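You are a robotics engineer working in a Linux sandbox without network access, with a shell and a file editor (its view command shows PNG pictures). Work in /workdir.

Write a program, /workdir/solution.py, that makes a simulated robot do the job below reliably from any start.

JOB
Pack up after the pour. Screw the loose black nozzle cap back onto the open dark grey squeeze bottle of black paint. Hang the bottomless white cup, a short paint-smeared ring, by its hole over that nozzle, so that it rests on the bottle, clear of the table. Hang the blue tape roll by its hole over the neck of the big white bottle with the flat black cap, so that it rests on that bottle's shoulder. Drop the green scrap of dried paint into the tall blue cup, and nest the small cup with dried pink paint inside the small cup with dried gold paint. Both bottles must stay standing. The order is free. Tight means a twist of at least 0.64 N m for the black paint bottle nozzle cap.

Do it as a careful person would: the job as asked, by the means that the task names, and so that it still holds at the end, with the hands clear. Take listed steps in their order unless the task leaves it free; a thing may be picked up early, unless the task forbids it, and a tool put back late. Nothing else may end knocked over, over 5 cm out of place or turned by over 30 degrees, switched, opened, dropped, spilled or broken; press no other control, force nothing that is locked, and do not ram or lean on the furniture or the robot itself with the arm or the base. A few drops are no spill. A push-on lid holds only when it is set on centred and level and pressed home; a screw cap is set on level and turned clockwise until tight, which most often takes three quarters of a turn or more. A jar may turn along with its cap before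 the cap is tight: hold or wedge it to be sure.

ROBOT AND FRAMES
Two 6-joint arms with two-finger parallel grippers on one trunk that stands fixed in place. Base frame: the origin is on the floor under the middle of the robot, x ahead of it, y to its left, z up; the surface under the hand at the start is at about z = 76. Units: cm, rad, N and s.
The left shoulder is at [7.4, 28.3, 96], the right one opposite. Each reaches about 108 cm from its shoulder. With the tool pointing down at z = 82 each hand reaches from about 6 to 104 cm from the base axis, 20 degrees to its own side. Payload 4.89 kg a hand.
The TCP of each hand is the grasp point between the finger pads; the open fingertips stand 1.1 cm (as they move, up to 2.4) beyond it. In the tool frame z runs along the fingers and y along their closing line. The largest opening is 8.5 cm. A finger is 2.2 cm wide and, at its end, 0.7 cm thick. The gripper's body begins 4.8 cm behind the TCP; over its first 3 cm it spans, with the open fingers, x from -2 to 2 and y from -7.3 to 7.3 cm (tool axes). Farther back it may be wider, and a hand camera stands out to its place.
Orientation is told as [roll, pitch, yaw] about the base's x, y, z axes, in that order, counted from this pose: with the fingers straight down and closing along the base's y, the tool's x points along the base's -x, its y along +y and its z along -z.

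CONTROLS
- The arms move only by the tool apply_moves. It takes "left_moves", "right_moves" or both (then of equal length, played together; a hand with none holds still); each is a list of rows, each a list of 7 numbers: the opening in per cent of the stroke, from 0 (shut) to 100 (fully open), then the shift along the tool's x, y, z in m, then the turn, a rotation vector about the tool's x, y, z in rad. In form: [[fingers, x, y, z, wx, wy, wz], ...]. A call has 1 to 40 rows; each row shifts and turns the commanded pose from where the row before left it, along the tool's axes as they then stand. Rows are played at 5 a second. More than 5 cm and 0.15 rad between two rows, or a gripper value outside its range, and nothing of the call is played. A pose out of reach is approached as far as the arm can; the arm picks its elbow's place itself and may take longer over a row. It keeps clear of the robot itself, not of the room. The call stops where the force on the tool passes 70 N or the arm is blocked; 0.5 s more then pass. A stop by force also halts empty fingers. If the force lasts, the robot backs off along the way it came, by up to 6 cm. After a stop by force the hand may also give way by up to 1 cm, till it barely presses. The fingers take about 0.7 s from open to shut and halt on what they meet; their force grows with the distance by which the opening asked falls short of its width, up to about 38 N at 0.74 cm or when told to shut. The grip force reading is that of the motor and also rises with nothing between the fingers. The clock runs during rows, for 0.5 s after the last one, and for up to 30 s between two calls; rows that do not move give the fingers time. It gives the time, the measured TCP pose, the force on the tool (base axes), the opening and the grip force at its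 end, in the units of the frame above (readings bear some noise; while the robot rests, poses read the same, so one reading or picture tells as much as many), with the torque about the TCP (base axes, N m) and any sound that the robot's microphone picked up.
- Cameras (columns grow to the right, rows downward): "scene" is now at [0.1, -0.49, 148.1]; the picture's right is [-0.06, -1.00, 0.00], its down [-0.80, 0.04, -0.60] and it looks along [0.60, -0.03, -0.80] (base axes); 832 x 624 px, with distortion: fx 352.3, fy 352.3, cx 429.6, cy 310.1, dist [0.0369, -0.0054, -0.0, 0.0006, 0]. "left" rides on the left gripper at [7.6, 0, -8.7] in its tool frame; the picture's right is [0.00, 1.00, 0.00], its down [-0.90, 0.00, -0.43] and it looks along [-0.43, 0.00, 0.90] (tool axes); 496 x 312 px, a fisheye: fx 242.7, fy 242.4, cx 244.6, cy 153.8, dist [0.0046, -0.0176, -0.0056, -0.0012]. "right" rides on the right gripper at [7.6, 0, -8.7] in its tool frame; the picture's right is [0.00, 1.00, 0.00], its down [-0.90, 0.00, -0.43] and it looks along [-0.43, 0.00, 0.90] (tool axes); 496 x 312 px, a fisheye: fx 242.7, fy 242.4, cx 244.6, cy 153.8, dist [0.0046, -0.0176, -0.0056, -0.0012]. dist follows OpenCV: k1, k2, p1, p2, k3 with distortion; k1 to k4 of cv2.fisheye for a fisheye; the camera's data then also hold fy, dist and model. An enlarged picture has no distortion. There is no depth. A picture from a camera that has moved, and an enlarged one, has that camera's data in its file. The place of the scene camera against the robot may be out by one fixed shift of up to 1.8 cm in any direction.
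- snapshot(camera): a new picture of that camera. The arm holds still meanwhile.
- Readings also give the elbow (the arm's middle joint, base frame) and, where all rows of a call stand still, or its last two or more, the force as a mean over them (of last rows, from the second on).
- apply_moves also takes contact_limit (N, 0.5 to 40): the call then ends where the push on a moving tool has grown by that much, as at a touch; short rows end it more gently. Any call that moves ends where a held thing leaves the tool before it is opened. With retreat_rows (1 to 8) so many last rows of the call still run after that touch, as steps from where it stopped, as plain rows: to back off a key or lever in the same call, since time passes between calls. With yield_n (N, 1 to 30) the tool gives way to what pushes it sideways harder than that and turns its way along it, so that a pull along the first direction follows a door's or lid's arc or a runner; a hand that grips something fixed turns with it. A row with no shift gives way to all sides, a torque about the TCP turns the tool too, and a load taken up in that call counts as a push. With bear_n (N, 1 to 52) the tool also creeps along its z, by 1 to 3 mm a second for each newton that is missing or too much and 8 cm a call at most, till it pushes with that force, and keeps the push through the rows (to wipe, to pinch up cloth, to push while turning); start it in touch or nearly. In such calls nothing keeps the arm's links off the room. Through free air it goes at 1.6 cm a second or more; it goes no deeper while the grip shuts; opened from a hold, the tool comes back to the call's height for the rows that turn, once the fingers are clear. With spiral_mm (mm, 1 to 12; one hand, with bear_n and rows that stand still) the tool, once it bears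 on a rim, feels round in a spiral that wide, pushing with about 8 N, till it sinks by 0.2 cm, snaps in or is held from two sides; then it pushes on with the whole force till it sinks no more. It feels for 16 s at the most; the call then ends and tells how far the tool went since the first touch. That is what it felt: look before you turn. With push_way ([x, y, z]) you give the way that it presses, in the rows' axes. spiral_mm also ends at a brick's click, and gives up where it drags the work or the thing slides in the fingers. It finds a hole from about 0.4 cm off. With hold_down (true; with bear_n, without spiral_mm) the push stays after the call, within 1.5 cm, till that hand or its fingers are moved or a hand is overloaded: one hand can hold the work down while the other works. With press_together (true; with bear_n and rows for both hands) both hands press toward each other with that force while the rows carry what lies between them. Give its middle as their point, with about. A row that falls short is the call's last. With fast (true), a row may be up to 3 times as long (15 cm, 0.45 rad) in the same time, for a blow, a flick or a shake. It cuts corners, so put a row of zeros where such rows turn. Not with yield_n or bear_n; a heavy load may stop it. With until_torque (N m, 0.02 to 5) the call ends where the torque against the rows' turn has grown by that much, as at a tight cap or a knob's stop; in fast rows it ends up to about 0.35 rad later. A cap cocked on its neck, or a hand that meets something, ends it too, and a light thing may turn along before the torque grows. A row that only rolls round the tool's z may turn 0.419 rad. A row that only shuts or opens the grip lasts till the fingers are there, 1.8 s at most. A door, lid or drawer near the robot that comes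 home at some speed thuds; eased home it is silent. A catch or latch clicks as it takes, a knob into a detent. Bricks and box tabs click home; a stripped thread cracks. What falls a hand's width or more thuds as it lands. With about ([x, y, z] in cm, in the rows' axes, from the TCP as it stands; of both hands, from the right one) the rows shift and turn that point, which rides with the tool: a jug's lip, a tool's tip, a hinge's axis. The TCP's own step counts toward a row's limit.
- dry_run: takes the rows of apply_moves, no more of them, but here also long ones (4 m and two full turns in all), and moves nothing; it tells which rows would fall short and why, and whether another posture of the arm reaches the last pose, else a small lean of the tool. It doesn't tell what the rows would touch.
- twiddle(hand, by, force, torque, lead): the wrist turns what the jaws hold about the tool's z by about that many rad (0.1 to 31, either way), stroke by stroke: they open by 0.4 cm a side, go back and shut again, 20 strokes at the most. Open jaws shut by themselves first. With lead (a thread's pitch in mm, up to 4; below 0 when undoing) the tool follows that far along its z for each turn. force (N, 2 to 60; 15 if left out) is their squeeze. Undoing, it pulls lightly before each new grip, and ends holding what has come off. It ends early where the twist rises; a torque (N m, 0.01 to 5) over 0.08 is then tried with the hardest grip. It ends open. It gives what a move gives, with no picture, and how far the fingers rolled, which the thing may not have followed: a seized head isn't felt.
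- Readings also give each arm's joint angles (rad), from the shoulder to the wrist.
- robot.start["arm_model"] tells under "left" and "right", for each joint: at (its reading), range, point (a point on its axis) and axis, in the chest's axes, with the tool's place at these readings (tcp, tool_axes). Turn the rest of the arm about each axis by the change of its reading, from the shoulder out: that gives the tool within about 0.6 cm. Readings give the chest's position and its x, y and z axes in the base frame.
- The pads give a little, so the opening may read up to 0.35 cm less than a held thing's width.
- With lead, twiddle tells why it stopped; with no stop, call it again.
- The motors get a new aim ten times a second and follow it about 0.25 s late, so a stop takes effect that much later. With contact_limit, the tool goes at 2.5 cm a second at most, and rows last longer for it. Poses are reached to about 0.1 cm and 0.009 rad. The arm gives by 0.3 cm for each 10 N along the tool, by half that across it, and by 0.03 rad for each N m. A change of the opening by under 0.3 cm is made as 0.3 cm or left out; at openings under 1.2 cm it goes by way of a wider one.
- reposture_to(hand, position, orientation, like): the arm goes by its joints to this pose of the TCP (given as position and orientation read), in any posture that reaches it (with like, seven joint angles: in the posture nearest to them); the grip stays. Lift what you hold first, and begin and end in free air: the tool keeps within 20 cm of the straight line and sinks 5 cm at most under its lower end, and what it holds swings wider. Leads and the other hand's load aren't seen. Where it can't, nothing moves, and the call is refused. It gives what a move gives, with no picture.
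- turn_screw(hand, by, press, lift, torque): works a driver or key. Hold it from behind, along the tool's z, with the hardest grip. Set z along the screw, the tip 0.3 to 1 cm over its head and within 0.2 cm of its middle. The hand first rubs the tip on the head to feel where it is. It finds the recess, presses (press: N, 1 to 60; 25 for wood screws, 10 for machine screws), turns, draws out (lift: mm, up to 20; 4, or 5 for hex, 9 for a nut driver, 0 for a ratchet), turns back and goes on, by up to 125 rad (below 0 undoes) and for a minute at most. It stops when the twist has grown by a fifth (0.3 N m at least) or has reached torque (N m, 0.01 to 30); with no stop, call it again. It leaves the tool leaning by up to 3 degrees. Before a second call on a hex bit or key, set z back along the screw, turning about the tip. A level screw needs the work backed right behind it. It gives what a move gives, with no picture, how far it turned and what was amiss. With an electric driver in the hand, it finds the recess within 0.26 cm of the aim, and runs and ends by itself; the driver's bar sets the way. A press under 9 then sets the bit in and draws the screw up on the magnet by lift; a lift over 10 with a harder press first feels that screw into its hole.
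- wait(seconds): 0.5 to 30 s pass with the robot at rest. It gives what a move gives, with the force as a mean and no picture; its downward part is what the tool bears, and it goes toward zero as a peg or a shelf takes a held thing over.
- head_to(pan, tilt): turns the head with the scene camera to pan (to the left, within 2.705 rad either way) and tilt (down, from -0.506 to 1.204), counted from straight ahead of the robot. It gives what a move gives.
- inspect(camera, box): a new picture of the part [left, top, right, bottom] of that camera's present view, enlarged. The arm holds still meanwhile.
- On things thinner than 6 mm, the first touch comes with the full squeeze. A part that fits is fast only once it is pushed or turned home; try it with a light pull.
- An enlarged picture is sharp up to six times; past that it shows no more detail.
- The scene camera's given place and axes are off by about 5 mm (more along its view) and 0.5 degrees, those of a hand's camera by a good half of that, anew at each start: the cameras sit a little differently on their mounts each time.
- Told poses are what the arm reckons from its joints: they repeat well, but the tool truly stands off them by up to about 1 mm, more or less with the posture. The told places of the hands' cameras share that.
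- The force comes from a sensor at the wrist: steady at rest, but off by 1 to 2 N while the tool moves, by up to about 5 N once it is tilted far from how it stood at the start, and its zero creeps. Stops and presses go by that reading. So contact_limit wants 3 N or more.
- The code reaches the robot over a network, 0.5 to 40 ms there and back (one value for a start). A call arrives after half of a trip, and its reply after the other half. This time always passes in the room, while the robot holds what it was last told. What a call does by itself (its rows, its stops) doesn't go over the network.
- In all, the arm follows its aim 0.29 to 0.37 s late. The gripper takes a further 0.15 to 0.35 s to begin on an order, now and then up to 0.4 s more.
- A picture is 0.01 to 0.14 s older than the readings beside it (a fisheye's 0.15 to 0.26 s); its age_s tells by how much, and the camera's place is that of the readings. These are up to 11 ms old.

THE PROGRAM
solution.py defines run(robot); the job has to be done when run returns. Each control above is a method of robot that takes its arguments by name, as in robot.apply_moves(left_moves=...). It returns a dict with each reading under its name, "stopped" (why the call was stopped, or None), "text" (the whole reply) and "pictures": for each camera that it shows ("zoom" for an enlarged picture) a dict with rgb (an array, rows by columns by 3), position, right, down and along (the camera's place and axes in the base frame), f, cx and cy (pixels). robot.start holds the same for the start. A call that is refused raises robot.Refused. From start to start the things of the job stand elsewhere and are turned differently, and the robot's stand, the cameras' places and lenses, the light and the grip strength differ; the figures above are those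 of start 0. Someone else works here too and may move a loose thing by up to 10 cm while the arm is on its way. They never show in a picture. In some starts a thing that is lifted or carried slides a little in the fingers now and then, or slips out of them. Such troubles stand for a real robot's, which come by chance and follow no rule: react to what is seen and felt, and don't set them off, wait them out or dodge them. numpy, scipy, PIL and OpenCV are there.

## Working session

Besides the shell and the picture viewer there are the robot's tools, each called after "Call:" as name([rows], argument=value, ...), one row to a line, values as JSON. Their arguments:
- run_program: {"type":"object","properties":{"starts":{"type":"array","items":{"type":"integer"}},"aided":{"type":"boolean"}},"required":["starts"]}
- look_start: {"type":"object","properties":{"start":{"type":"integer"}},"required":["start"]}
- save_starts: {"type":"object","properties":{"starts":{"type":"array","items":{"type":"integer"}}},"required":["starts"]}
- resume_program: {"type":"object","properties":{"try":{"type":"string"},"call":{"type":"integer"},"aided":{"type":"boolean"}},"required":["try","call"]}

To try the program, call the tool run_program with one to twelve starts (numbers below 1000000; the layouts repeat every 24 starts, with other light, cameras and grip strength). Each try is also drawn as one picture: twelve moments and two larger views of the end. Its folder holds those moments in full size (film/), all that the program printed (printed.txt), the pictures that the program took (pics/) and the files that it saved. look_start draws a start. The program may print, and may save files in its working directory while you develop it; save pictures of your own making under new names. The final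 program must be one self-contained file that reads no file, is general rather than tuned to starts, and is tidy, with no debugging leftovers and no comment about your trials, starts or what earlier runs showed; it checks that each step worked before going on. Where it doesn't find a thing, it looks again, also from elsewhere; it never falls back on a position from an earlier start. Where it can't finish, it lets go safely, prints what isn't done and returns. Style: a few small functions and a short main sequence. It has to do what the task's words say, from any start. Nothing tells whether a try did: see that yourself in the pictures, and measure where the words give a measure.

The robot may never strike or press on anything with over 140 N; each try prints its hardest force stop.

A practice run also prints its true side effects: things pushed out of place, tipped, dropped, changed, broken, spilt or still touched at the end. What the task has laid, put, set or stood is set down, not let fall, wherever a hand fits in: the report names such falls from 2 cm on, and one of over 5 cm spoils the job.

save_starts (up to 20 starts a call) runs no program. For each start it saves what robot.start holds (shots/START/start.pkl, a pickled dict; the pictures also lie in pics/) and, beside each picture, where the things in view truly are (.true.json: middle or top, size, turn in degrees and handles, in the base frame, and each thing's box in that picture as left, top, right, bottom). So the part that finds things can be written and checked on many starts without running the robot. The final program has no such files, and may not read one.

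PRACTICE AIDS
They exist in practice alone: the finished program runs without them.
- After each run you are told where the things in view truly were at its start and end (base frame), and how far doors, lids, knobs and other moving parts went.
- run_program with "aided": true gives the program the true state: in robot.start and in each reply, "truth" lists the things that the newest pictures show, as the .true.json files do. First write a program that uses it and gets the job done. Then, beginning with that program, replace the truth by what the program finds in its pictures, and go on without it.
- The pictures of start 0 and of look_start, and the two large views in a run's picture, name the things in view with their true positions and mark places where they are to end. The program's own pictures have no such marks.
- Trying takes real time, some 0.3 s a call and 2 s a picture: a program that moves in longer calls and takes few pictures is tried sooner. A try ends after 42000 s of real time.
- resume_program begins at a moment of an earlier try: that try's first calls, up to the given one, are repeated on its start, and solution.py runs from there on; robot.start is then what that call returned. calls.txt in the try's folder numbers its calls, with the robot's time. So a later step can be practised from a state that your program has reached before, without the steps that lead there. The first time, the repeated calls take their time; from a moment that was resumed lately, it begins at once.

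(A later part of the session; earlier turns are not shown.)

View /tmp/o.png

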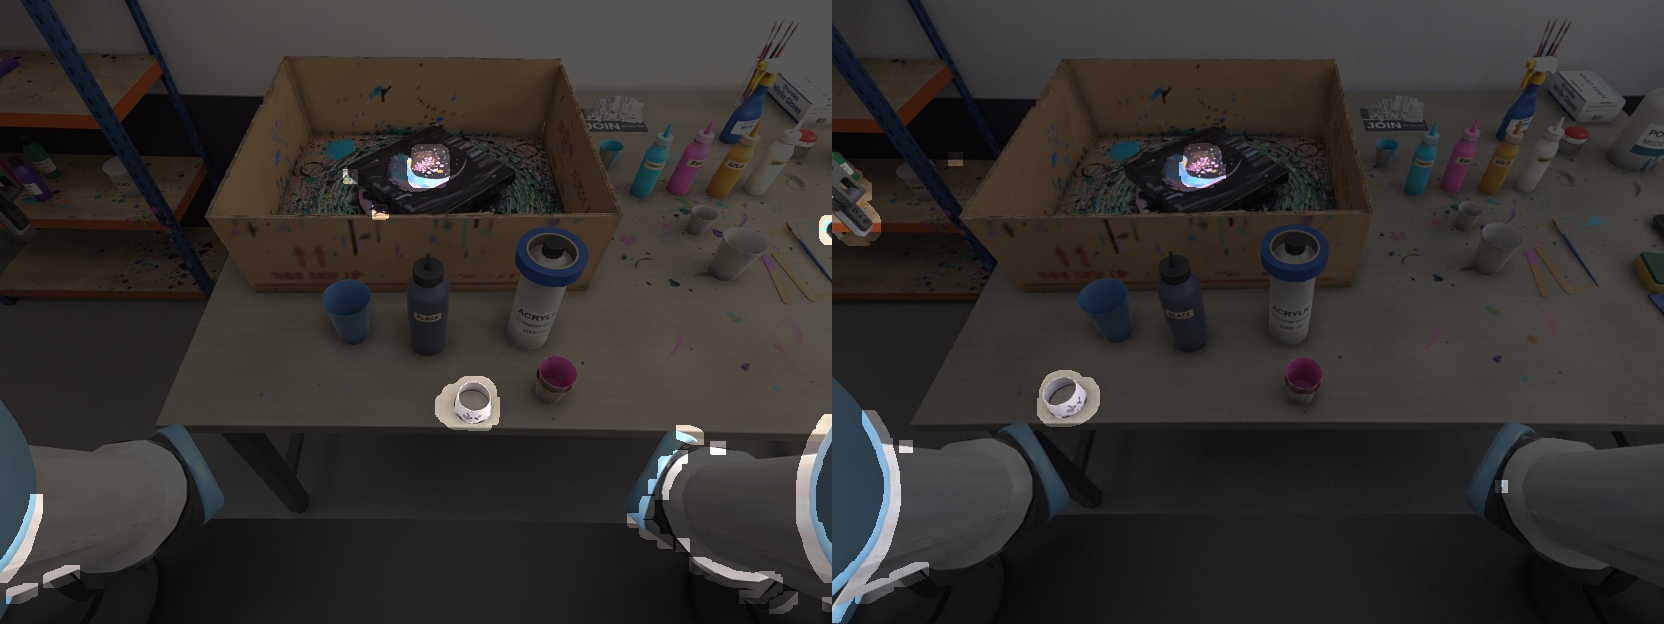

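```bash
cd /workdir && wc -l dev/sol.py dev/harness.py && sed -n 1,330p dev/sol.py
```

```text
  887 dev/sol.py
   66 dev/harness.py
  953 total
"""Packs up after the pour: caps the black bottle, bins the scrap, nests the cups, hangs the tape and the ring.

Lengths are in cm. A thing's pose is its middle and its axis; a hand's pose is its place and roll, pitch, yaw.
"""
from collections import namedtuple
from functools import lru_cache
from itertools import chain

import cv2
import numpy as np
from scipy.optimize import least_squares
from scipy.spatial.transform import Rotation

TABLE = 76.0
CANVAS, BOX_TOP = TABLE + 8.9, TABLE + 22.2
UP = np.array([0.0, 0.0, 1.0])
LIFT = np.array([0.0, 0.0, 1.0, 0.0, 0.0, 0.0])
DOWN = np.diag([-1.0, 1.0, -1.0])
SIDE = {'left': 1, 'right': -1}
SEEN, SURE = 0.27, 0.42
PITCHES = (-45, -37, -30, -22, -15, 0, 15, 30, 45)
RNG = np.random.default_rng(0)

# Outline of each thing about its axis: radius, height, and the colour of the face that follows.
SHAPES = {
    'black': [(0, 0, 'slate'), (3.58, 0, 'slate'), (3.63, 16.6, 'slate'), (2.42, 18.9, 'slate'), (2.15, 19.1, 'slate'),
              (2.1, 20.8, 'black'), (2.05, 15, 'black'), (0, 15, '')],
    'white': [(0, 0, 'white'), (4.02, 0, 'white'), (4.02, 20.4, 'white'), (3.5, 21.45, 'white'), (1.65, 23.1, 'dark'),
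              (1.68, 25, 'dark'), (0, 25, '')],
    'blue': [(0, 0, 'sky'), (3.05, 0, 'sky'), (4.4, 11, 'sky'), (3, 0.3, 'sky'), (0, 0.3, '')],
    'tape': [(3.78, 0, 'core'), (4.12, 0, 'blue'), (5.57, 0, 'blue'), (5.57, 2.45, 'blue'), (4.12, 2.45, 'core'),
             (3.78, 2.45, 'core'), (3.78, 0, '')],
    'pink': [(0, 0, 'grey'), (2.2, 0, 'grey'), (3, 5.8, 'grey'), (3.08, 5.95, 'pink'), (2.05, 0.2, 'pink'), (0, 0.2, '')],
    'gold': [(0, 0, 'grey'), (2.1, 0, 'grey'), (2.97, 5.95, 'gold'), (2.05, 0.2, 'gold'), (0, 0.2, '')],
    'cap': [(0, 1.2, 'dark'), (2.35, 1.2, 'black'), (2.35, 0, 'dark'), (2.58, 0, 'black'), (2.52, 1.4, 'dark'),
            (0.65, 1.42, 'black'), (0.23, 4.4, 'black'), (0, 4.4, '')],
    'ring': [(3.35, 0, 'lilac'), (3.25, 0.1, 'lilac'), (2.72, 3.75, 'lilac'), (3.2, 0.1, 'lilac'), (3.35, 0, '')],
    'scrap': [(0, 0, 'green'), (0.65, 0, 'green'), (0.65, 5, 'green'), (0, 5, '')],
}
# Tilts, in degrees, at which a thing comes to rest after a fall.
FALLEN = {'cap': (91, 127), 'ring': (99, 180), 'pink': (81, 180)}
# Middle and spread of each colour in log(red/green), log(blue/green) and log brightness.
COLOURS = {
    'slate': ((-0.05, 0.16, -0.65), (0.09, 0.09, 0.35)), 'dark': ((0, 0.06, -0.9), (0.09, 0.1, 0.4)),
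    'black': ((0, 0.06, -1.1), (0.1, 0.14, 0.5)), 'white': ((0.02, 0, -0.1), (0.08, 0.08, 0.4)),
    'lilac': ((0.02, 0.09, -0.05), (0.08, 0.08, 0.45)), 'core': ((0.1, -0.16, -0.4), (0.1, 0.12, 0.5)),
    'blue': ((-0.3, 0.46, -0.45), (0.12, 0.13, 0.6)), 'sky': ((-0.39, 0.39, -0.45), (0.14, 0.13, 0.5)),
    'grey': ((0.1, -0.05, -0.3), (0.25, 0.25, 0.5)), 'pink': ((0.85, 0.55, -0.7), (0.3, 0.22, 0.7)),
    'gold': ((0.34, -0.85, -0.8), (0.12, 0.35, 0.6)), 'green': ((-0.33, -0.55, -0.5), (0.11, 0.18, 0.6)),
    'cardboard': ((0.22, -0.3, -0.3), (0.06, 0.08, 0.5)),
}
# Openings round, on and asked of a thing; where the pads hold it: along its axis, short of the tips, to the side.
Grip = namedtuple('Grip', 'wide width tight along depth aside')
GRIPS = {
    'cap': Grip(7.2, 5.1, 0, -1.3, 0.7, 0), 'scrap': Grip(6.6, 4.2, 3.9, 0, 0.6, 0),
    'pink': Grip(8.5, 6.1, 5.6, 2.7, 0.6, 0), 'tape': Grip(4.5, 1.95, 0, 0.6, 0.65, 4.7),
    'ring': Grip(8.5, 6.35, 5.5, 0.85, 1.8, 0), 'black': Grip(8.5, 7.1, 6.4, 1.8, 0.8, 0),
}
# What a thing goes on or into, the height of its middle there, the play in that height, the opening
# that lets it go, and how far the hand moves on to see past it.
Goal = namedtuple('Goal', 'base height play release ahead')
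GOALS = {
    'cap': Goal('black', 22, 0.45, 6.5, 3), 'scrap': Goal('blue', 10.5, 2, 5.4, 4),
    'pink': Goal('gold', 5, 0.8, 7.5, 3), 'tape': Goal('white', 21.9, 1.2, 2.6, 0),
    'ring': Goal('cap', 20, 1.2, 8.5, 3),
}


class Trouble(Exception):
    """A step did not go as it should."""


# ---------------------------------------------------------------- shapes

def unit(v):
    return v / (np.linalg.norm(v, axis=-1, keepdims=True) + 1e-9)


def outline(kind):
    """Radii and heights of a thing's outline, counted from its middle."""
    r, z = np.array([point[:2] for point in SHAPES[kind]], float).T
    return r, z - z.max() / 2


def surface(kind, pose):
    """Points on a thing, by turn about its axis and by corner of its outline."""
    r, z = outline(kind)
    side, turn = unit(np.cross(pose[3:], [0.6, 0.8, 0.3])), np.linspace(0, 2 * np.pi, 17)[:, None, None]
    return pose[:3] + z[:, None] * pose[3:] + r[:, None] * (np.cos(turn) * side + np.sin(turn) * np.cross(pose[3:], side))


def leaning(tilts):
    """Axes with these tilts, in degrees, toward all sides."""
    return np.array([(np.sin(t) * np.cos(a), np.sin(t) * np.sin(a), np.cos(t)) for t in np.radians(tilts)
                     for a in np.linspace(0, 2 * np.pi, max(1, round(18 * np.sin(t))), endpoint=False)])


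def rests(kind, level, fallen=True):
    """Poses in which a thing can rest at the origin of a surface at this level."""
    axes = [(1, 0, 0)] if kind == 'scrap' else leaning((0,) + FALLEN.get(kind, ()) * fallen)
    return np.array([(0, 0, level - surface(kind, np.r_[0, 0, 0, a])[..., 2].min(), *a) for a in axes])


def cast(kind, eye, targets):
    """Where the rays from eye to targets first meet a thing: the share of the way, and the face."""
    r, z = outline(kind)
    z = z + 1e-4 * np.arange(len(z))
    slope, ray = np.diff(r) / np.diff(z), (targets - eye)[:, :, None]
    base, rise = r[:-1] + slope * (eye[2] - z[:-1]), slope * ray[:, 2]
    a, b = ray[:, 0] ** 2 + ray[:, 1] ** 2 - rise ** 2, eye[0] * ray[:, 0] - base * rise
    with np.errstate(invalid='ignore', divide='ignore'):
        t = (-b - np.sign(np.diff(z)) * np.sqrt(b * b - a * (eye[0] ** 2 - base ** 2))) / a
        share = (eye[2] + t * ray[:, 2] - z[:-1]) / np.diff(z)
        t = np.where((share >= 0) & (share <= 1) & (t > 0), t, np.inf)
    return t.min(1), t.argmin(1)


def visible_edges(kind, eye):
    """Points, with their tangents, on the rims, colour borders and flanks of a thing that the eye sees."""
    r, z = outline(kind)
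    dr, dz, gap, edges = np.diff(r), np.diff(z), np.hypot(r.max(), z.max()) / 10, []
    colours = [point[2] for point in SHAPES[kind][:-1]]
    for i in range(len(dr)):
        turn = np.linspace(0, 2 * np.pi, int(2 * np.pi * r[i] / min(gap, 0.4)), endpoint=False)
        facing = [dz[j] * (eye[0] * np.cos(turn) - r[i]) > dr[j] * (eye[2] - z[i]) for j in (i - 1, i)]
        for a in turn[(facing[0] != facing[1]) | (colours[i - 1] != colours[i])]:
            edges.append((r[i] * np.cos(a), r[i] * np.sin(a), z[i], -np.sin(a), np.cos(a), 0))
        cos = (r[i] + dr[i] / dz[i] * (eye[2] - z[i])) / eye[0] if dz[i] > 0 else 1
        for sin in (np.sqrt(1 - cos ** 2), -np.sqrt(1 - cos ** 2)) if abs(cos) < 1 else ():
            start, way = np.array([r[i] * cos, r[i] * sin, z[i]]), np.array([dr[i] * cos, dr[i] * sin, dz[i]])
            count = round(np.linalg.norm(np.cross(way, unit(eye))) / gap)
            edges += [(*(start + way * (k + 0.5) / count), *unit(way)) for k in range(count)]
    edges = np.array(edges)
    return edges[cast(kind, eye, edges[:, :3])[0] > 1 - 0.03 / np.linalg.norm(eye)]


@lru_cache(maxsize=None)
def template(kind, elevation, distance):
    """What an eye in a thing's xz plane sees: points on edges, along them and on faces, and the faces' colours."""
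    r, z = outline(kind)
    sin, cos = np.sin(elevation), np.cos(elevation)
    eye = max(distance, 1.2 * np.hypot(r.max(), z.max())) * np.array([cos, 0, sin])
    edges, across = visible_edges(kind, eye), np.linspace(-1, 1, 23)
    grid = np.stack(np.meshgrid(across * r.max(), across * (abs(r.max() * sin) + z.max() * cos)), -1).reshape(-1, 2)
    grid = grid @ [[0, 1, 0], [-sin, 0, cos]]
    share, face = cast(kind, eye, grid)
    hit = np.flatnonzero(np.isfinite(share))
    hit = hit[::len(hit) // 64 + 1]
    points = np.vstack([edges[:, :3], edges[:, :3] + 0.1 * edges[:, 3:], eye + share[hit, None] * (grid[hit] - eye)])
    colours = np.float32([COLOURS[point[2]] for point in SHAPES[kind][:-1]])
    return points.astype(np.float32), len(edges), colours[face[hit]]


# ---------------------------------------------------------------- seeing

class View:
    """One picture with its camera."""

    def __init__(self, picture, error):
        self.picture, self.maps = picture, {}
        self.correct(error)
        self.log = np.log(picture['rgb'].astype(np.float32) + 15)
        red, green, blue = cv2.split(self.log)
        light = (red + green + blue) / 3
        self.colour = cv2.merge([red - green, blue - green, light - float(np.percentile(light, 78))])
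        rows, columns = np.indices(light.shape)
        rim = picture['f'] if picture.get('model') == 'fisheye' else np.inf
        self.free = np.float32(np.hypot(columns - picture['cx'], rows - picture['cy']) < rim)

    def correct(self, error):
        """Take a shift and a turn of the camera, both in its own axes, into account."""
        axes = np.array([self.picture[name] for name in ('right', 'down', 'along')], float).T
        self.place = np.float32(self.picture['position'] + axes @ error[:3])
        self.axes = np.float32(axes @ Rotation.from_rotvec(error[3:]).as_matrix())

    def project(self, points):
        lens = self.picture
        x, y, z = np.moveaxis((np.float32(points) - self.place) @ self.axes, -1, 0)
        k, off = [float(value) for value in lens.get('dist', (0, 0))], np.hypot(x, y) + 1e-6
        if lens.get('model') == 'fisheye':
            angle = np.arctan2(off, z)
            a = np.minimum(angle, 1.3) ** 2
            scale = angle * (1 + a * (k[0] + a * (k[1] + a * (k[2] + a * k[3])))) / off
        else:
            angle = off / np.maximum(z, 1e-3)
            a = np.minimum(angle, 1.7) ** 2
            scale = angle * (1 + a * (k[0] + a * k[1])) / off
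        across, down = lens['f'] * scale * x, lens.get('fy', lens['f']) * scale * y
        return np.float32(across + lens['cx']), np.float32(down + lens['cy'])

    def hide(self, corners):
        """Leave out the part of the picture that a convex body covers."""
        pixels = np.clip(np.stack(self.project(corners.reshape(-1, 3)), -1), -5000, 5000)
        cv2.fillConvexPoly(self.free, cv2.convexHull(np.int32(pixels.round())), 0)

    def hide_thing(self, kind, pose):
        points = surface(kind, pose)
        for i in range(len(points) - 1):
            self.hide(points[i:i + 2])

    def edges(self, blur):
        """Each pixel's edge strength against its surround, as a vector at twice the edge's angle."""
        if blur not in self.maps:
            smooth = cv2.GaussianBlur(self.log, None, blur)
            gx, gy = cv2.Sobel(smooth, -1, 1, 0), cv2.Sobel(smooth, -1, 0, 1)
            xx, xy, yy = (gx * gx).sum(2), (gx * gy).sum(2), (gy * gy).sum(2)
            size = np.sqrt(xx + yy) + 1e-6
            norm = size * (cv2.dilate(size, np.ones((4 * blur + 1,) * 2)) + 0.5 / blur)
            self.maps[blur] = cv2.merge([(yy - xx) / norm, -2 * xy / norm])
        return self.maps[blur]

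    def match(self, points, count, colours, edges):
        """How well rows of template points lie on edges and on faces of the right colour."""
        u, v = self.project(points)
        free = cv2.remap(self.free, u, v, cv2.INTER_NEAREST)
        du, dv = u[:, count:2 * count] - u[:, :count], v[:, count:2 * count] - v[:, :count]
        field = cv2.remap(edges, u[:, :count], v[:, :count], cv2.INTER_LINEAR)
        edge = (field[..., 0] * (du * du - dv * dv) + field[..., 1] * 2 * du * dv) / (du * du + dv * dv + 1e-9)
        edge = (edge * free[:, :count]).sum(1) / (0.75 * free[:, :count] + 0.25).sum(1)
        miss = cv2.remap(self.colour, u, v, cv2.INTER_NEAREST)[:, 2 * count:] - colours[:, 0]
        miss, free = np.minimum(((miss / colours[:, 1]) ** 2).sum(2), 8), free[:, 2 * count:]
        miss = ((miss * free + 0.8 * (1 - free)).sum(1) + 8) / ((0.9 * free + 0.1).sum(1) + 1)
        return edge * np.exp(-np.maximum(miss - 2.5, 0) / 2)

    def score(self, kind, poses, slack, squeeze=np.eye(3)):
        """How well a thing in each of the poses, which are good to slack cm, matches the picture."""
        middle, axis = poses[:, :3], poses[:, 3:]
        way, distance = unit(self.place - middle), np.linalg.norm(self.place - middle, axis=1) + 1
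        side = unit(np.cross(axis, way + 1e-6))
        frames = np.float32(np.stack([np.cross(side, axis), side, axis], 1) @ squeeze)
        keys = np.round(np.arcsin(np.clip((way * axis).sum(1), -1, 1)) * 15.2) + 1j * np.round(np.log(distance) * 5)
        blur = 2 ** int(np.clip(np.round(np.log2(0.4 * slack * self.picture['f'] / distance.min())), 0, 3))
        scores = np.zeros(len(poses))
        for key in np.unique(keys):
            points, count, colours = template(kind, key.real / 15.4, np.exp(key.imag / 5) - 1)
            rows = np.flatnonzero(keys == key)
            scores[rows] = self.match(middle[rows, None] + points @ frames[rows], count, colours, self.edges(blur))
        return scores

    def refine(self, kind, pose, spread, squeeze=np.eye(3)):
        """Best score and pose near the given pose; the rows of spread are the shifts and turns allowed."""
        twist = np.zeros(6)
        for _ in range(30):
            slack = np.linalg.norm(spread * [1, 1, 1, 3, 3, 3])
            twists = twist + np.r_[[np.zeros(6)], RNG.standard_normal((80, len(spread))) @ spread]
            poses = np.c_[pose[:3] + twists[:, :3], Rotation.from_rotvec(twists[:, 3:]).apply(pose[3:])]
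            scores = self.score(kind, poses, slack, squeeze)
            best = np.argsort(-scores)[:12]
            twist, spread = twists[best].mean(0), (twists[best] - twist) / np.sqrt(12)
            if slack < 0.04:
                break
        return scores[best[0]], poses[best[0]]

    def unchanged(self, earlier):
        """The pixels that show, with all around them, the same bare background as an earlier view."""
        change = cv2.GaussianBlur(self.log - earlier.log, None, 1.5)
        same = np.abs(change - np.median(change, (0, 1))).max(2) < 0.15
        return cv2.erode(same * self.free * earlier.free, np.ones((13, 13)))

    def plan(self, colour, low, high, level):
        """Where a level plane shows this colour, and the places of that map's cells."""
        x, y = np.meshgrid(*[np.arange(a, b, 0.125) for a, b in zip(low, high)], indexing='ij')
        u, v = self.project(np.dstack([x, y, np.full_like(x, level)]))
        miss = (cv2.remap(self.colour, u, v, cv2.INTER_LINEAR) - COLOURS[colour][0]) / COLOURS[colour][1]
        return ((miss * miss).sum(2) < 6) & (cv2.remap(self.free, u, v, cv2.INTER_NEAREST) > 0), np.dstack([x, y])


def best_of(matches):
    return max(matches, key=lambda match: match[0], default=(0, None))


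def search_scrap(view, low, high, level):
    """Score and pose of the green patch that is most like the scrap in size."""
    green, places = view.plan('green', np.subtract(low, 3), np.add(high, 3), level)
    count, labels = cv2.connectedComponents(cv2.morphologyEx(np.uint8(green), cv2.MORPH_CLOSE, np.ones((5, 5))))
    matches = []
    for label in range(1, count):
        points = places[labels == label]
        axes = np.linalg.svd(points - points.mean(0), full_matrices=False)[2]
        if len(axes) == 2:
            spans = points @ axes.T
            miss = np.log(len(points) / 64 / 8.5) ** 2 + 4 * np.log((np.ptp(spans[:, 0]) + 0.1) / 5) ** 2
            matches.append((0.6 * np.exp(-miss / 2), np.r_[(spans.min(0) + spans.max(0)) / 2 @ axes, level, axes[0], 0]))
    return best_of(matches)


def search(view, kind, low, high, poses, possible=None):
    """Best score and pose of a thing, given its poses at the origin, between two corners of the floor plan."""
    if kind == 'scrap':
        return search_scrap(view, low, high, poses[0, 2])
    step = outline(kind)[0].max() / 3
    x, y = np.meshgrid(*[np.arange(a, b + step, step) for a, b in zip(low, high)])
    poses = (np.c_[x.ravel(), y.ravel(), np.zeros((x.size, 4))][:, None] + poses).reshape(-1, 6)
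    poses = poses[possible(poses[:, :3]) | (np.arange(len(poses)) == 0)] if possible else poses
    scores = np.concatenate([view.score(kind, part, step) for part in np.array_split(poses, len(poses) // 4000 + 1)])
    poses = np.repeat(poses[np.argsort(-scores)[:150]], 10, 0)
    poses[:, :2] += RNG.uniform(-step / 2, step / 2, (len(poses), 2))
    scores, matches = view.score(kind, poses, step / 3), []
    while len(matches) < 4 and scores.max() > max(0.6 * best_of(matches)[0], 0.03):
        pose = poses[scores.argmax()]
        matches.append(view.refine(kind, pose, np.diag([step / 3, step / 3, 0, 0, 0, 0.15])))
        scores[np.linalg.norm((poses - pose) * [1, 1, 1, 3, 3, 3], axis=1) < 2] = 0
    return best_of(matches)


def track(view, kind, pose, radius, others=()):
    """Score and pose of a thing near its last pose: lying as it did, or in one of the other poses."""
    poses = np.array([pose * [0, 0, 1, 1, 1, 1], *others])
    return search(view, kind, pose[:2] - radius, pose[:2] + radius, poses)


def loosen(view, kind, match):
    """The match, or a clearly better one for which the thing tilts, rises or sinks."""
    if kind in ('scrap', 'black') or not 0 < match[0] < SURE + 0.06:
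        return match
    loose = best_of(view.refine(kind, match[1], np.diag([0.3, 0.3, 0.5, 0.12, 0.12, 0.12])) for _ in range(2))
    return loose if loose[0] > match[0] + 0.06 else match


def box_front(view):
    """The x of the cardboard box's near wall."""
    cardboard, places = view.plan('cardboard', (25, -25), (95, 25), TABLE)
    cardboard = cv2.morphologyEx(np.uint8(cardboard), cv2.MORPH_CLOSE, np.ones((17, 1)))
    cardboard = cv2.morphologyEx(cardboard, cv2.MORPH_OPEN, np.ones((49, 17)))
    if cardboard.any(0).mean() < 0.3:
        raise Trouble('the cardboard box is not in sight')
    return np.percentile(places[cardboard.argmax(0), 0, 0][cardboard.any(0)], 20) - 0.7


# ---------------------------------------------------------------- moving
```

```bash
cd /workdir && sed -n 330,680p dev/sol.py
```

```text
# ---------------------------------------------------------------- moving

def axes_of(poses):
    return Rotation.from_euler('xyz', poses[..., 3:]).as_matrix() @ DOWN


def tips(width):
    """How far the fingertips stand beyond the TCP at this opening."""
    return np.sqrt(32.5 - (width / 2 - 0.6) ** 2) - 3.28


def hand_blocks(width):
    """Points that fill the blocks of a hand, in its own axes; the six blocks of the fingers come first."""
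    y, z = width / 2, tips(width)
    finger = np.array([((-1.1, y, z - 3.75), (1.1, y + 1.4, z)), ((-1.4, y - 0.3, z - 5.5), (1.4, y + 3.3, z - 3.75)),
                       ((-2, 0, -7.8), (2, max(y + 3.1, 6), -4.8))])
    body = [((-3.75, -3.75, -20), (3.75, 3.75, -7.8)), ((-5.5, -2.5, -11.5), (9.7, 2.5, -8))]
    return [np.stack(np.meshgrid(*[np.linspace(a, b, int(abs(b - a) / 3.5) + 2) for a, b in block.T]), -1).reshape(-1, 3)
            for block in np.vstack([finger, finger * [1, -1, 1], body])]


def arm_shape(hand, poses):
    """For poses of a hand: the arm's heading, points along its wrist and forearm, and how far its reach is overstepped."""
    along, shoulder = axes_of(poses)[..., 2], np.array([6, 42 * SIDE[hand], 96])
    wrist = poses[:, :3] - 24.2 * along
    x, y = (wrist - shoulder)[:, :2].T
    heading = np.arctan2(y, x) + SIDE[hand] * np.arcsin(np.minimum(13.3 / np.hypot(x, y), 1))
    across = np.c_[-np.sin(heading), np.cos(heading), 0 * heading]
    joint = wrist + 10 * unit(np.cross(across, along))
    end = joint + 13.3 * SIDE[hand] * across
    span, way = np.linalg.norm(end - shoulder, axis=1, keepdims=True), unit(end - shoulder)
    middle = (span + 270 / span) / 2
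    elbow = shoulder + middle * way + np.sqrt(np.maximum(42.5 ** 2 - middle ** 2, 0)) * np.cross(way, across)
    strain = np.maximum(span[:, 0] - 80.5, 0) + np.maximum(29 - np.hypot(x, y), 0)
    return heading, np.stack([wrist, joint, (joint + end) / 2, *np.linspace(end, elbow, 9)], 1), strain


def between(poses, step=4.0, turn=0.14):
    """The way through the poses in steps no longer than step cm and turn rad."""
    way = [poses[0]]
    for a, b in zip(poses, poses[1:]):
        count = int(max(np.linalg.norm((b - a)[:3]) / step, np.abs(b - a)[3:].sum() / turn)) + 1
        way += list(np.linspace(a, b, count + 1)[1:])
    return np.array(way)


def backed(poses, distance):
    """Poses of a hand, drawn back along its fingers."""
    return poses - distance * np.concatenate([axes_of(poses)[..., 2], 0 * poses[..., 3:]], -1)


def to_world(hand_pose, pose):
    axes = axes_of(hand_pose)
    return np.r_[hand_pose[:3] + axes @ pose[:3], axes @ pose[3:]]


def to_hand(hand_pose, pose):
    axes = axes_of(hand_pose)
    return np.r_[(pose[:3] - hand_pose[:3]) @ axes, pose[3:] @ axes]


class Rig:
    """The robot, with what is known of its cameras and of the things around it."""

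    def __init__(self, robot):
        self.robot, self.readings = robot, dict(robot.start)
        self.errors = {camera: np.zeros(6) for camera in ('scene', *SIDE)}
        self.opening = dict.fromkeys(SIDE, 8.5)
        self.things, self.loads = {}, {}
        self.wall, self.backdrop, self.tight = np.inf, None, False

    def call(self, name, **arguments):
        try:
            reply = getattr(self.robot, name)(**arguments)
        except self.robot.Refused as refusal:
            raise Trouble(f'{name} was refused: {refusal}') from refusal
        self.readings.update(reply)
        return reply

    def pose(self, hand):
        """The hand's pose, its yaw counted the way that the wrist is wound."""
        pose, joints = np.r_[self.readings[hand + '_position'], self.readings[hand + '_orientation']], self.readings[hand + '_joint angles']
        pose[5] += 2 * np.pi * round((SIDE[hand] * (joints[6] - joints[0]) - pose[5]) / (2 * np.pi))
        return pose

    def width(self, hand):
        return self.readings[hand + '_gripper_width']

    def look(self, camera):
        view = View(self.call('snapshot', camera=camera)['pictures'][camera], self.errors[camera])
        if camera in SIDE:
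            for block in hand_blocks(self.width(camera))[:6]:
                view.hide(self.pose(camera)[:3] + block @ axes_of(self.pose(camera)).T)
        return view

    def zoom(self, view, point):
        """An enlarged view from the head of what lies round a point."""
        size = np.array(view.free.shape[::-1])
        corner = np.clip(np.array(view.project(point)) - 0.2 * size, 0, 0.6 * size)
        box = np.r_[corner, corner + 0.4 * size].astype(int).tolist()
        return View(self.call('inspect', camera='scene', box=box)['pictures']['zoom'], self.errors['scene'])

    def rows(self, hand, way):
        axes = axes_of(way)
        shifts = np.einsum('nij,ni->nj', axes[:-1], np.diff(way[:, :3], axis=0)) / 100
        turns = Rotation.from_matrix(axes[:-1].transpose(0, 2, 1) @ axes[1:]).as_rotvec()
        return np.c_[np.full(len(turns), self.opening[hand] / 8.5 * 100), shifts, turns].tolist()

    def move(self, hand, poses, touch=None, step=4.0):
        """Go through the poses; tells whether the hand got there without a touch of that many N."""
        rows = self.rows(hand, between([self.pose(hand), *poses], step))
        for i in range(0, len(rows), 40):
            stop = self.call('apply_moves', **{hand + '_moves': rows[i:i + 40]}, **({'contact_limit': touch} if touch else {}))['stopped']
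            if stop and touch and 'as much as was asked' in stop:
                return False
            if stop:
                raise Trouble(stop)
        if np.linalg.norm((self.pose(hand) - poses[-1])[:3]) > 2:
            raise Trouble(f'the {hand} hand fell short')
        return True

    def fingers(self, hand, opening):
        self.opening[hand] = min(opening, 8.5)
        self.call('apply_moves', **{hand + '_moves': self.rows(hand, np.array([self.pose(hand)] * 3))})

    def reaches(self, hand, poses):
        rows = self.rows(hand, between([self.pose(hand), *poses], 25, 0.8))
        return 'every row is in reach' in self.call('dry_run', **{hand + '_moves': rows[:40]})['text']

    def gaps(self, points, spared=None, cups_tall=False):
        """How far each point is from the box's wall and from the things, but for those at the spared place."""
        gaps = np.maximum(np.abs(points[..., 0] - self.wall - 1.5) - 1.5, points[..., 2] - BOX_TOP)
        for kind, pose in self.things.items():
            if spared is None or np.linalg.norm(pose[:2] - spared[:2]) > 2.5:
                body = surface(kind, pose)
                radius = np.linalg.norm(body[..., :2] - pose[:2], axis=-1).max()
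                top = np.inf if cups_tall and kind in ('blue', 'gold', 'pink') else body[..., 2].max()
                beside = np.hypot(points[..., 0] - pose[0], points[..., 1] - pose[1]) - radius
                gaps = np.minimum(gaps, np.maximum(beside, points[..., 2] - top))
        return gaps

    def room(self, hand, poses, opening, spared=None):
        """For each pose, the smallest gap that the hand, its load and the arm leave."""
        points = np.vstack(hand_blocks(opening))
        if hand in self.loads:
            points = np.vstack([points, surface(*self.loads[hand])[::2].reshape(-1, 3)])
        gaps = self.gaps(poses[:, None, :3] + points @ axes_of(poses).transpose(0, 2, 1), spared)
        return np.minimum(gaps.min(1), self.gaps(arm_shape(hand, poses)[1], spared).min(1) - 4.3)

    def route(self, hand, goal):
        """A short way to the goal that clears everything and carries no load over an open cup."""
        start, routes = self.pose(hand), []
        aside = np.r_[np.cross(unit((goal - start)[:3] * [1, 1, 0]), UP), 0, 0, 0]
        for rise in (0, 4, 8, 13, 19, 26, 34):
            height = max(start[2], goal[2]) + rise
            for early, bow, late in ((0, 0, 1), (0.4, 0, 1), (0, 0, 0.6), (0, 13, 1), (0, -13, 1)):
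                tops = [start + share * (goal - start) for share in (early, 0.5, late)]
                tops = [top + (height - top[2]) * LIFT + bow * aside * (i == 1) for i, top in enumerate(tops)]
                way = between([start, *tops, goal], 3, 0.3)
                cost = 20 * np.maximum(3 - self.room(hand, way, max(self.opening[hand], self.width(hand))), 0) ** 2
                cost += np.linalg.norm(np.diff(way[:, :3], axis=0, prepend=way[:1, :3]), axis=1) + 10 * arm_shape(hand, way)[2]
                if hand in self.loads:
                    cost += 2 * np.maximum(5 - self.gaps(way[:, :3], goal, cups_tall=True), 0)
                routes.append((-cost.sum(), [*tops, goal]))
        return best_of(routes)[1]

    def travel(self, hand, goal):
        self.move(hand, self.route(hand, goal))

    def park(self, *hands):
        for hand in hands:
            home = np.array([40, 52 * SIDE[hand], TABLE + 38, 0, 0, 0])
            if np.linalg.norm(self.pose(hand) - home) > 1:
                self.travel(hand, home)

    def choose(self, hands, poses, costs, opening, spared, floor):
        """The cheapest hand and pose that has room, also on the way in, and is in reach."""
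        options, body = [], np.vstack(hand_blocks(opening)[4:])
        height = (poses[:, None, :3] + body @ axes_of(poses).transpose(0, 2, 1))[..., 2].min(1) - floor
        for hand in hands:
            heading, wrist, strain = arm_shape(hand, poses)
            twist = (poses[:, 5] - heading + np.pi) % (2 * np.pi) - np.pi
            room = np.min([self.room(hand, backed(poses, back), opening, spared) for back in (0, 3, 6, 10)] + [height + 1], 0)
            total = costs + np.maximum(2 - room, 0) ** 2 + strain + 0.25 * twist ** 2 + 0.03 * np.abs(wrist[:, 0, 1] - 42 * SIDE[hand])
            options += [(total[i], hand, np.r_[poses[i, :5], heading[i] + twist[i]]) for i in np.flatnonzero((room > -0.3) & (np.abs(twist) < 2.9))]
        for _, hand, pose in sorted(options, key=lambda option: option[0])[:25]:
            if self.reaches(hand, [*self.route(hand, backed(pose, 10)), pose]):
                return hand, pose
        raise Trouble('no hand has room or reach')


# ---------------------------------------------------------------- finding

def overview(rig):
    """A view from the head with the known things left out; notes which of them have been moved."""
    rig.park(*SIDE)
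    view = rig.look('scene')
    rig.wall = box_front(view)
    for kind in filter(rig.things.__contains__, SHAPES):
        if track(view, kind, rig.things[kind], 1)[0] < SEEN / 2:
            score, pose = track(view, kind, rig.things[kind], 11)
            if score > SURE:
                rig.things[kind] = pose
        view.hide_thing(kind, rig.things[kind])
    return view


def close_views(rig, into_box):
    """Views of the table from above, taken with the hands, with the known things left out."""
    for x, y in [(12, 10), (12, -10)] * into_box + [(-6, 22), (-6, -22), (-20, 0)]:
        hand = 'left' if y >= 0 else 'right'
        rig.travel(hand, np.array([rig.wall + x, y, TABLE + 34, 0, 0, 0]))
        view = rig.look(hand)
        rig.park(hand)
        for kind, pose in rig.things.items():
            view.hide_thing(kind, pose)
        yield view


def open_places(rig, view):
    """A test for places where a lost thing may lie: changed since the backdrop was taken, or hidden from the head."""
    bare = view.unchanged(rig.backdrop)

    def possible(places):
        u, v = np.int32(view.project(places))
        way = places - view.place
        walled = (places[:, 0] > rig.wall) & (view.place[2] + way[:, 2] / way[:, 0] * (rig.wall - view.place[0]) < BOX_TOP + 1)
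        return walled | (bare[v.clip(0, len(bare) - 1), u.clip(0, bare.shape[1] - 1)] == 0)
    return possible


def hunt(rig, view, kind, possible):
    """Score and pose of a thing: standing anywhere or, given a test of places, also fallen there."""
    fallen = possible is not None
    areas = [((12, -62), (rig.wall - 2, 62), TABLE)] if fallen or kind != 'ring' else []
    if kind == 'ring':
        areas.append(((rig.wall + 12, -30), (rig.wall + 52, 40), CANVAS))
        areas += [((rig.wall + 3, -35), (rig.wall + 35, 45), TABLE + 0.5)] * fallen
    return best_of(search(view, kind, low, high, rests(kind, level, fallen), possible) for low, high, level in areas)


def survey(rig, wanted, lost=False):
    """Find the wanted things: from the head and, while one is in doubt, from above with the hands."""
    scores = dict.fromkeys(wanted, SEEN)
    for kind in wanted:
        rig.things.pop(kind, None)
    first = overview(rig)
    possible = open_places(rig, first) if lost else None
    rig.backdrop = rig.backdrop if lost else first
    for view in chain([first], close_views(rig, 'ring' in wanted)):
        for kind in wanted:
            if scores[kind] < SURE:
                score, pose = hunt(rig, view, kind, possible)
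                if score > scores[kind]:
                    scores[kind], rig.things[kind] = score + 0.05, pose
                    view.hide_thing(kind, pose)
        if min(scores.values()) >= SURE:
            return


def relocate(rig, view, kind):
    """Score and pose of a thing where it was last seen, or as far from there as someone may have moved it."""
    pose = rig.things[kind]
    if kind in FALLEN and pose[5] < 0.97:
        return track(view, kind, pose, 1.5, rests(kind, surface(kind, pose)[..., 2].min()))
    match = track(view, kind, pose, 1)
    if match[0] > SURE:
        return match
    for other, place in rig.things.items():
        if np.linalg.norm(place[:2] - pose[:2]) > 4:
            view.hide_thing(other, place)
    moved = track(view, kind, pose, 11)
    return moved if moved[0] > max(match[0] + 0.03, SURE - 0.06) else match


def adjust(rig, sightings):
    """Fit the cameras' errors and the things' places to all the rays along which things were seen."""
    kinds, cameras = sorted({kind for _, _, kind, _ in sightings}), list(rig.errors)
    old = np.array([rig.errors[camera] for camera in cameras])
    likely = np.array([[1.2] * 3 + [0.01] * 3] + [[0.25, 0.25, 0.4] + [0.006] * 3] * 2)

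    def misses(values):
        changes, places, out = values[:18].reshape(3, 6), values[18:].reshape(-1, 2), []
        for camera, view, kind, pose in sightings:
            change = changes[cameras.index(camera)]
            ray = (np.r_[places[kinds.index(kind)], pose[2]] - view.place) @ view.axes - change[:3]
            out.append(np.cross(ray - np.cross(change[3:], ray), unit((pose[:3] - view.place) @ view.axes)) / 0.08)
        return np.r_[np.ravel(out), ((old + changes) / likely).ravel()]

    start = np.r_[np.zeros(18), np.ravel([rig.things[kind][:2] for kind in kinds])]
    values = least_squares(misses, least_squares(misses, start, loss='soft_l1').x, loss='cauchy', f_scale=2).x
    rig.errors = dict(zip(cameras, old + values[:18].reshape(3, 6)))
    for kind, place in zip(kinds, values[18:].reshape(-1, 2)):
        rig.things[kind][:2] = place


def calibrate(rig):
    """Look at the same things from several sides, to learn how each camera truly sits."""
    views, (x, y) = [('scene', rig.look('scene'))], rig.things['black'][:2]
    for hand in SIDE:
        for back, yaw in ((0, -np.pi / 2), (14, 0), (0, np.pi / 2)):
            rig.travel(hand, np.array([x - back, y, TABLE + 28, 0, 0, yaw]))
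            views.append((hand, rig.look(hand)))
        rig.park(hand)
    for radius in (5, 0.5):
        sightings = []
        for camera, view in views:
            view.correct(rig.errors[camera])
            for kind, pose in rig.things.items():
                score, found = track(view, kind, pose, radius)
                if score > (SURE + SEEN) / 2:
                    sightings.append((camera, view, kind, found))
        adjust(rig, sightings)


# ---------------------------------------------------------------- handling

def pitch_to_right(axes):
    """The pitch at which a hand holds upright what has these axes in it."""
    return np.arctan2(axes[..., 0], -axes[..., 2])


def grasps(kind, pose, pitches):
    """Poses in which a hand can take the thing, and what speaks against each."""
    grip, axis = GRIPS[kind], np.cross(pose[3:], UP) if kind == 'scrap' else pose[3:]
    first = np.arctan2(axis[1], axis[0]) if abs(axis[2]) < 0.98 else 0
    poses = np.array([(0, 0, 0, 0, pitch, first + yaw) for pitch in np.radians(pitches) for yaw in np.radians(range(0, 360, 15))])
    axes = axes_of(poses)
    poses[:, :3] = pose[:3] + grip.along * pose[3:] - axes @ [0, grip.aside, tips(grip.width) - grip.depth]
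    lowest = (poses[:, None, :3] + hand_blocks(grip.width)[0] @ axes.transpose(0, 2, 1))[..., 2].min(1)
    poses[:, 2] += np.maximum(surface(kind, pose)[..., 2].min() + 0.15 - lowest, 0)
    pitch = {'scrap': poses[:, 4], 'black': poses[:, 4] - poses[0, 4]}.get(kind, pitch_to_right(axis @ axes))
    return poses, 30 * (axes[..., 1] @ axis) ** 2 + (1.5 if kind == 'ring' else 4) * np.abs(pitch)


def approach(rig, kind, hands, pitches):
    """Bring an open hand round a thing, looking again on the way in; tells which hand."""
    for _ in range(5):
        pose = rig.things[kind]
        floor = TABLE if kind == 'black' else surface(kind, pose)[..., 2].min()
        hand, grasp = rig.choose(hands, *grasps(kind, pose, pitches), GRIPS[kind].wide, pose, floor)
        rig.park(*set(hands) - {hand})
        rig.opening[hand] = GRIPS[kind].wide
        rig.travel(hand, backed(grasp, 10))
        for back in (4, 0, 0):
            view = rig.look(hand)
            score, seen = loosen(view, kind, relocate(rig, view, kind))
            if score < SEEN:
                break
            shift, turned = seen[:3] - rig.things[kind][:3], abs(seen[3:] @ pose[3:]) < 0.97
            rig.things[kind], grasp = seen, grasp + np.r_[shift, 0, 0, 0]
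```

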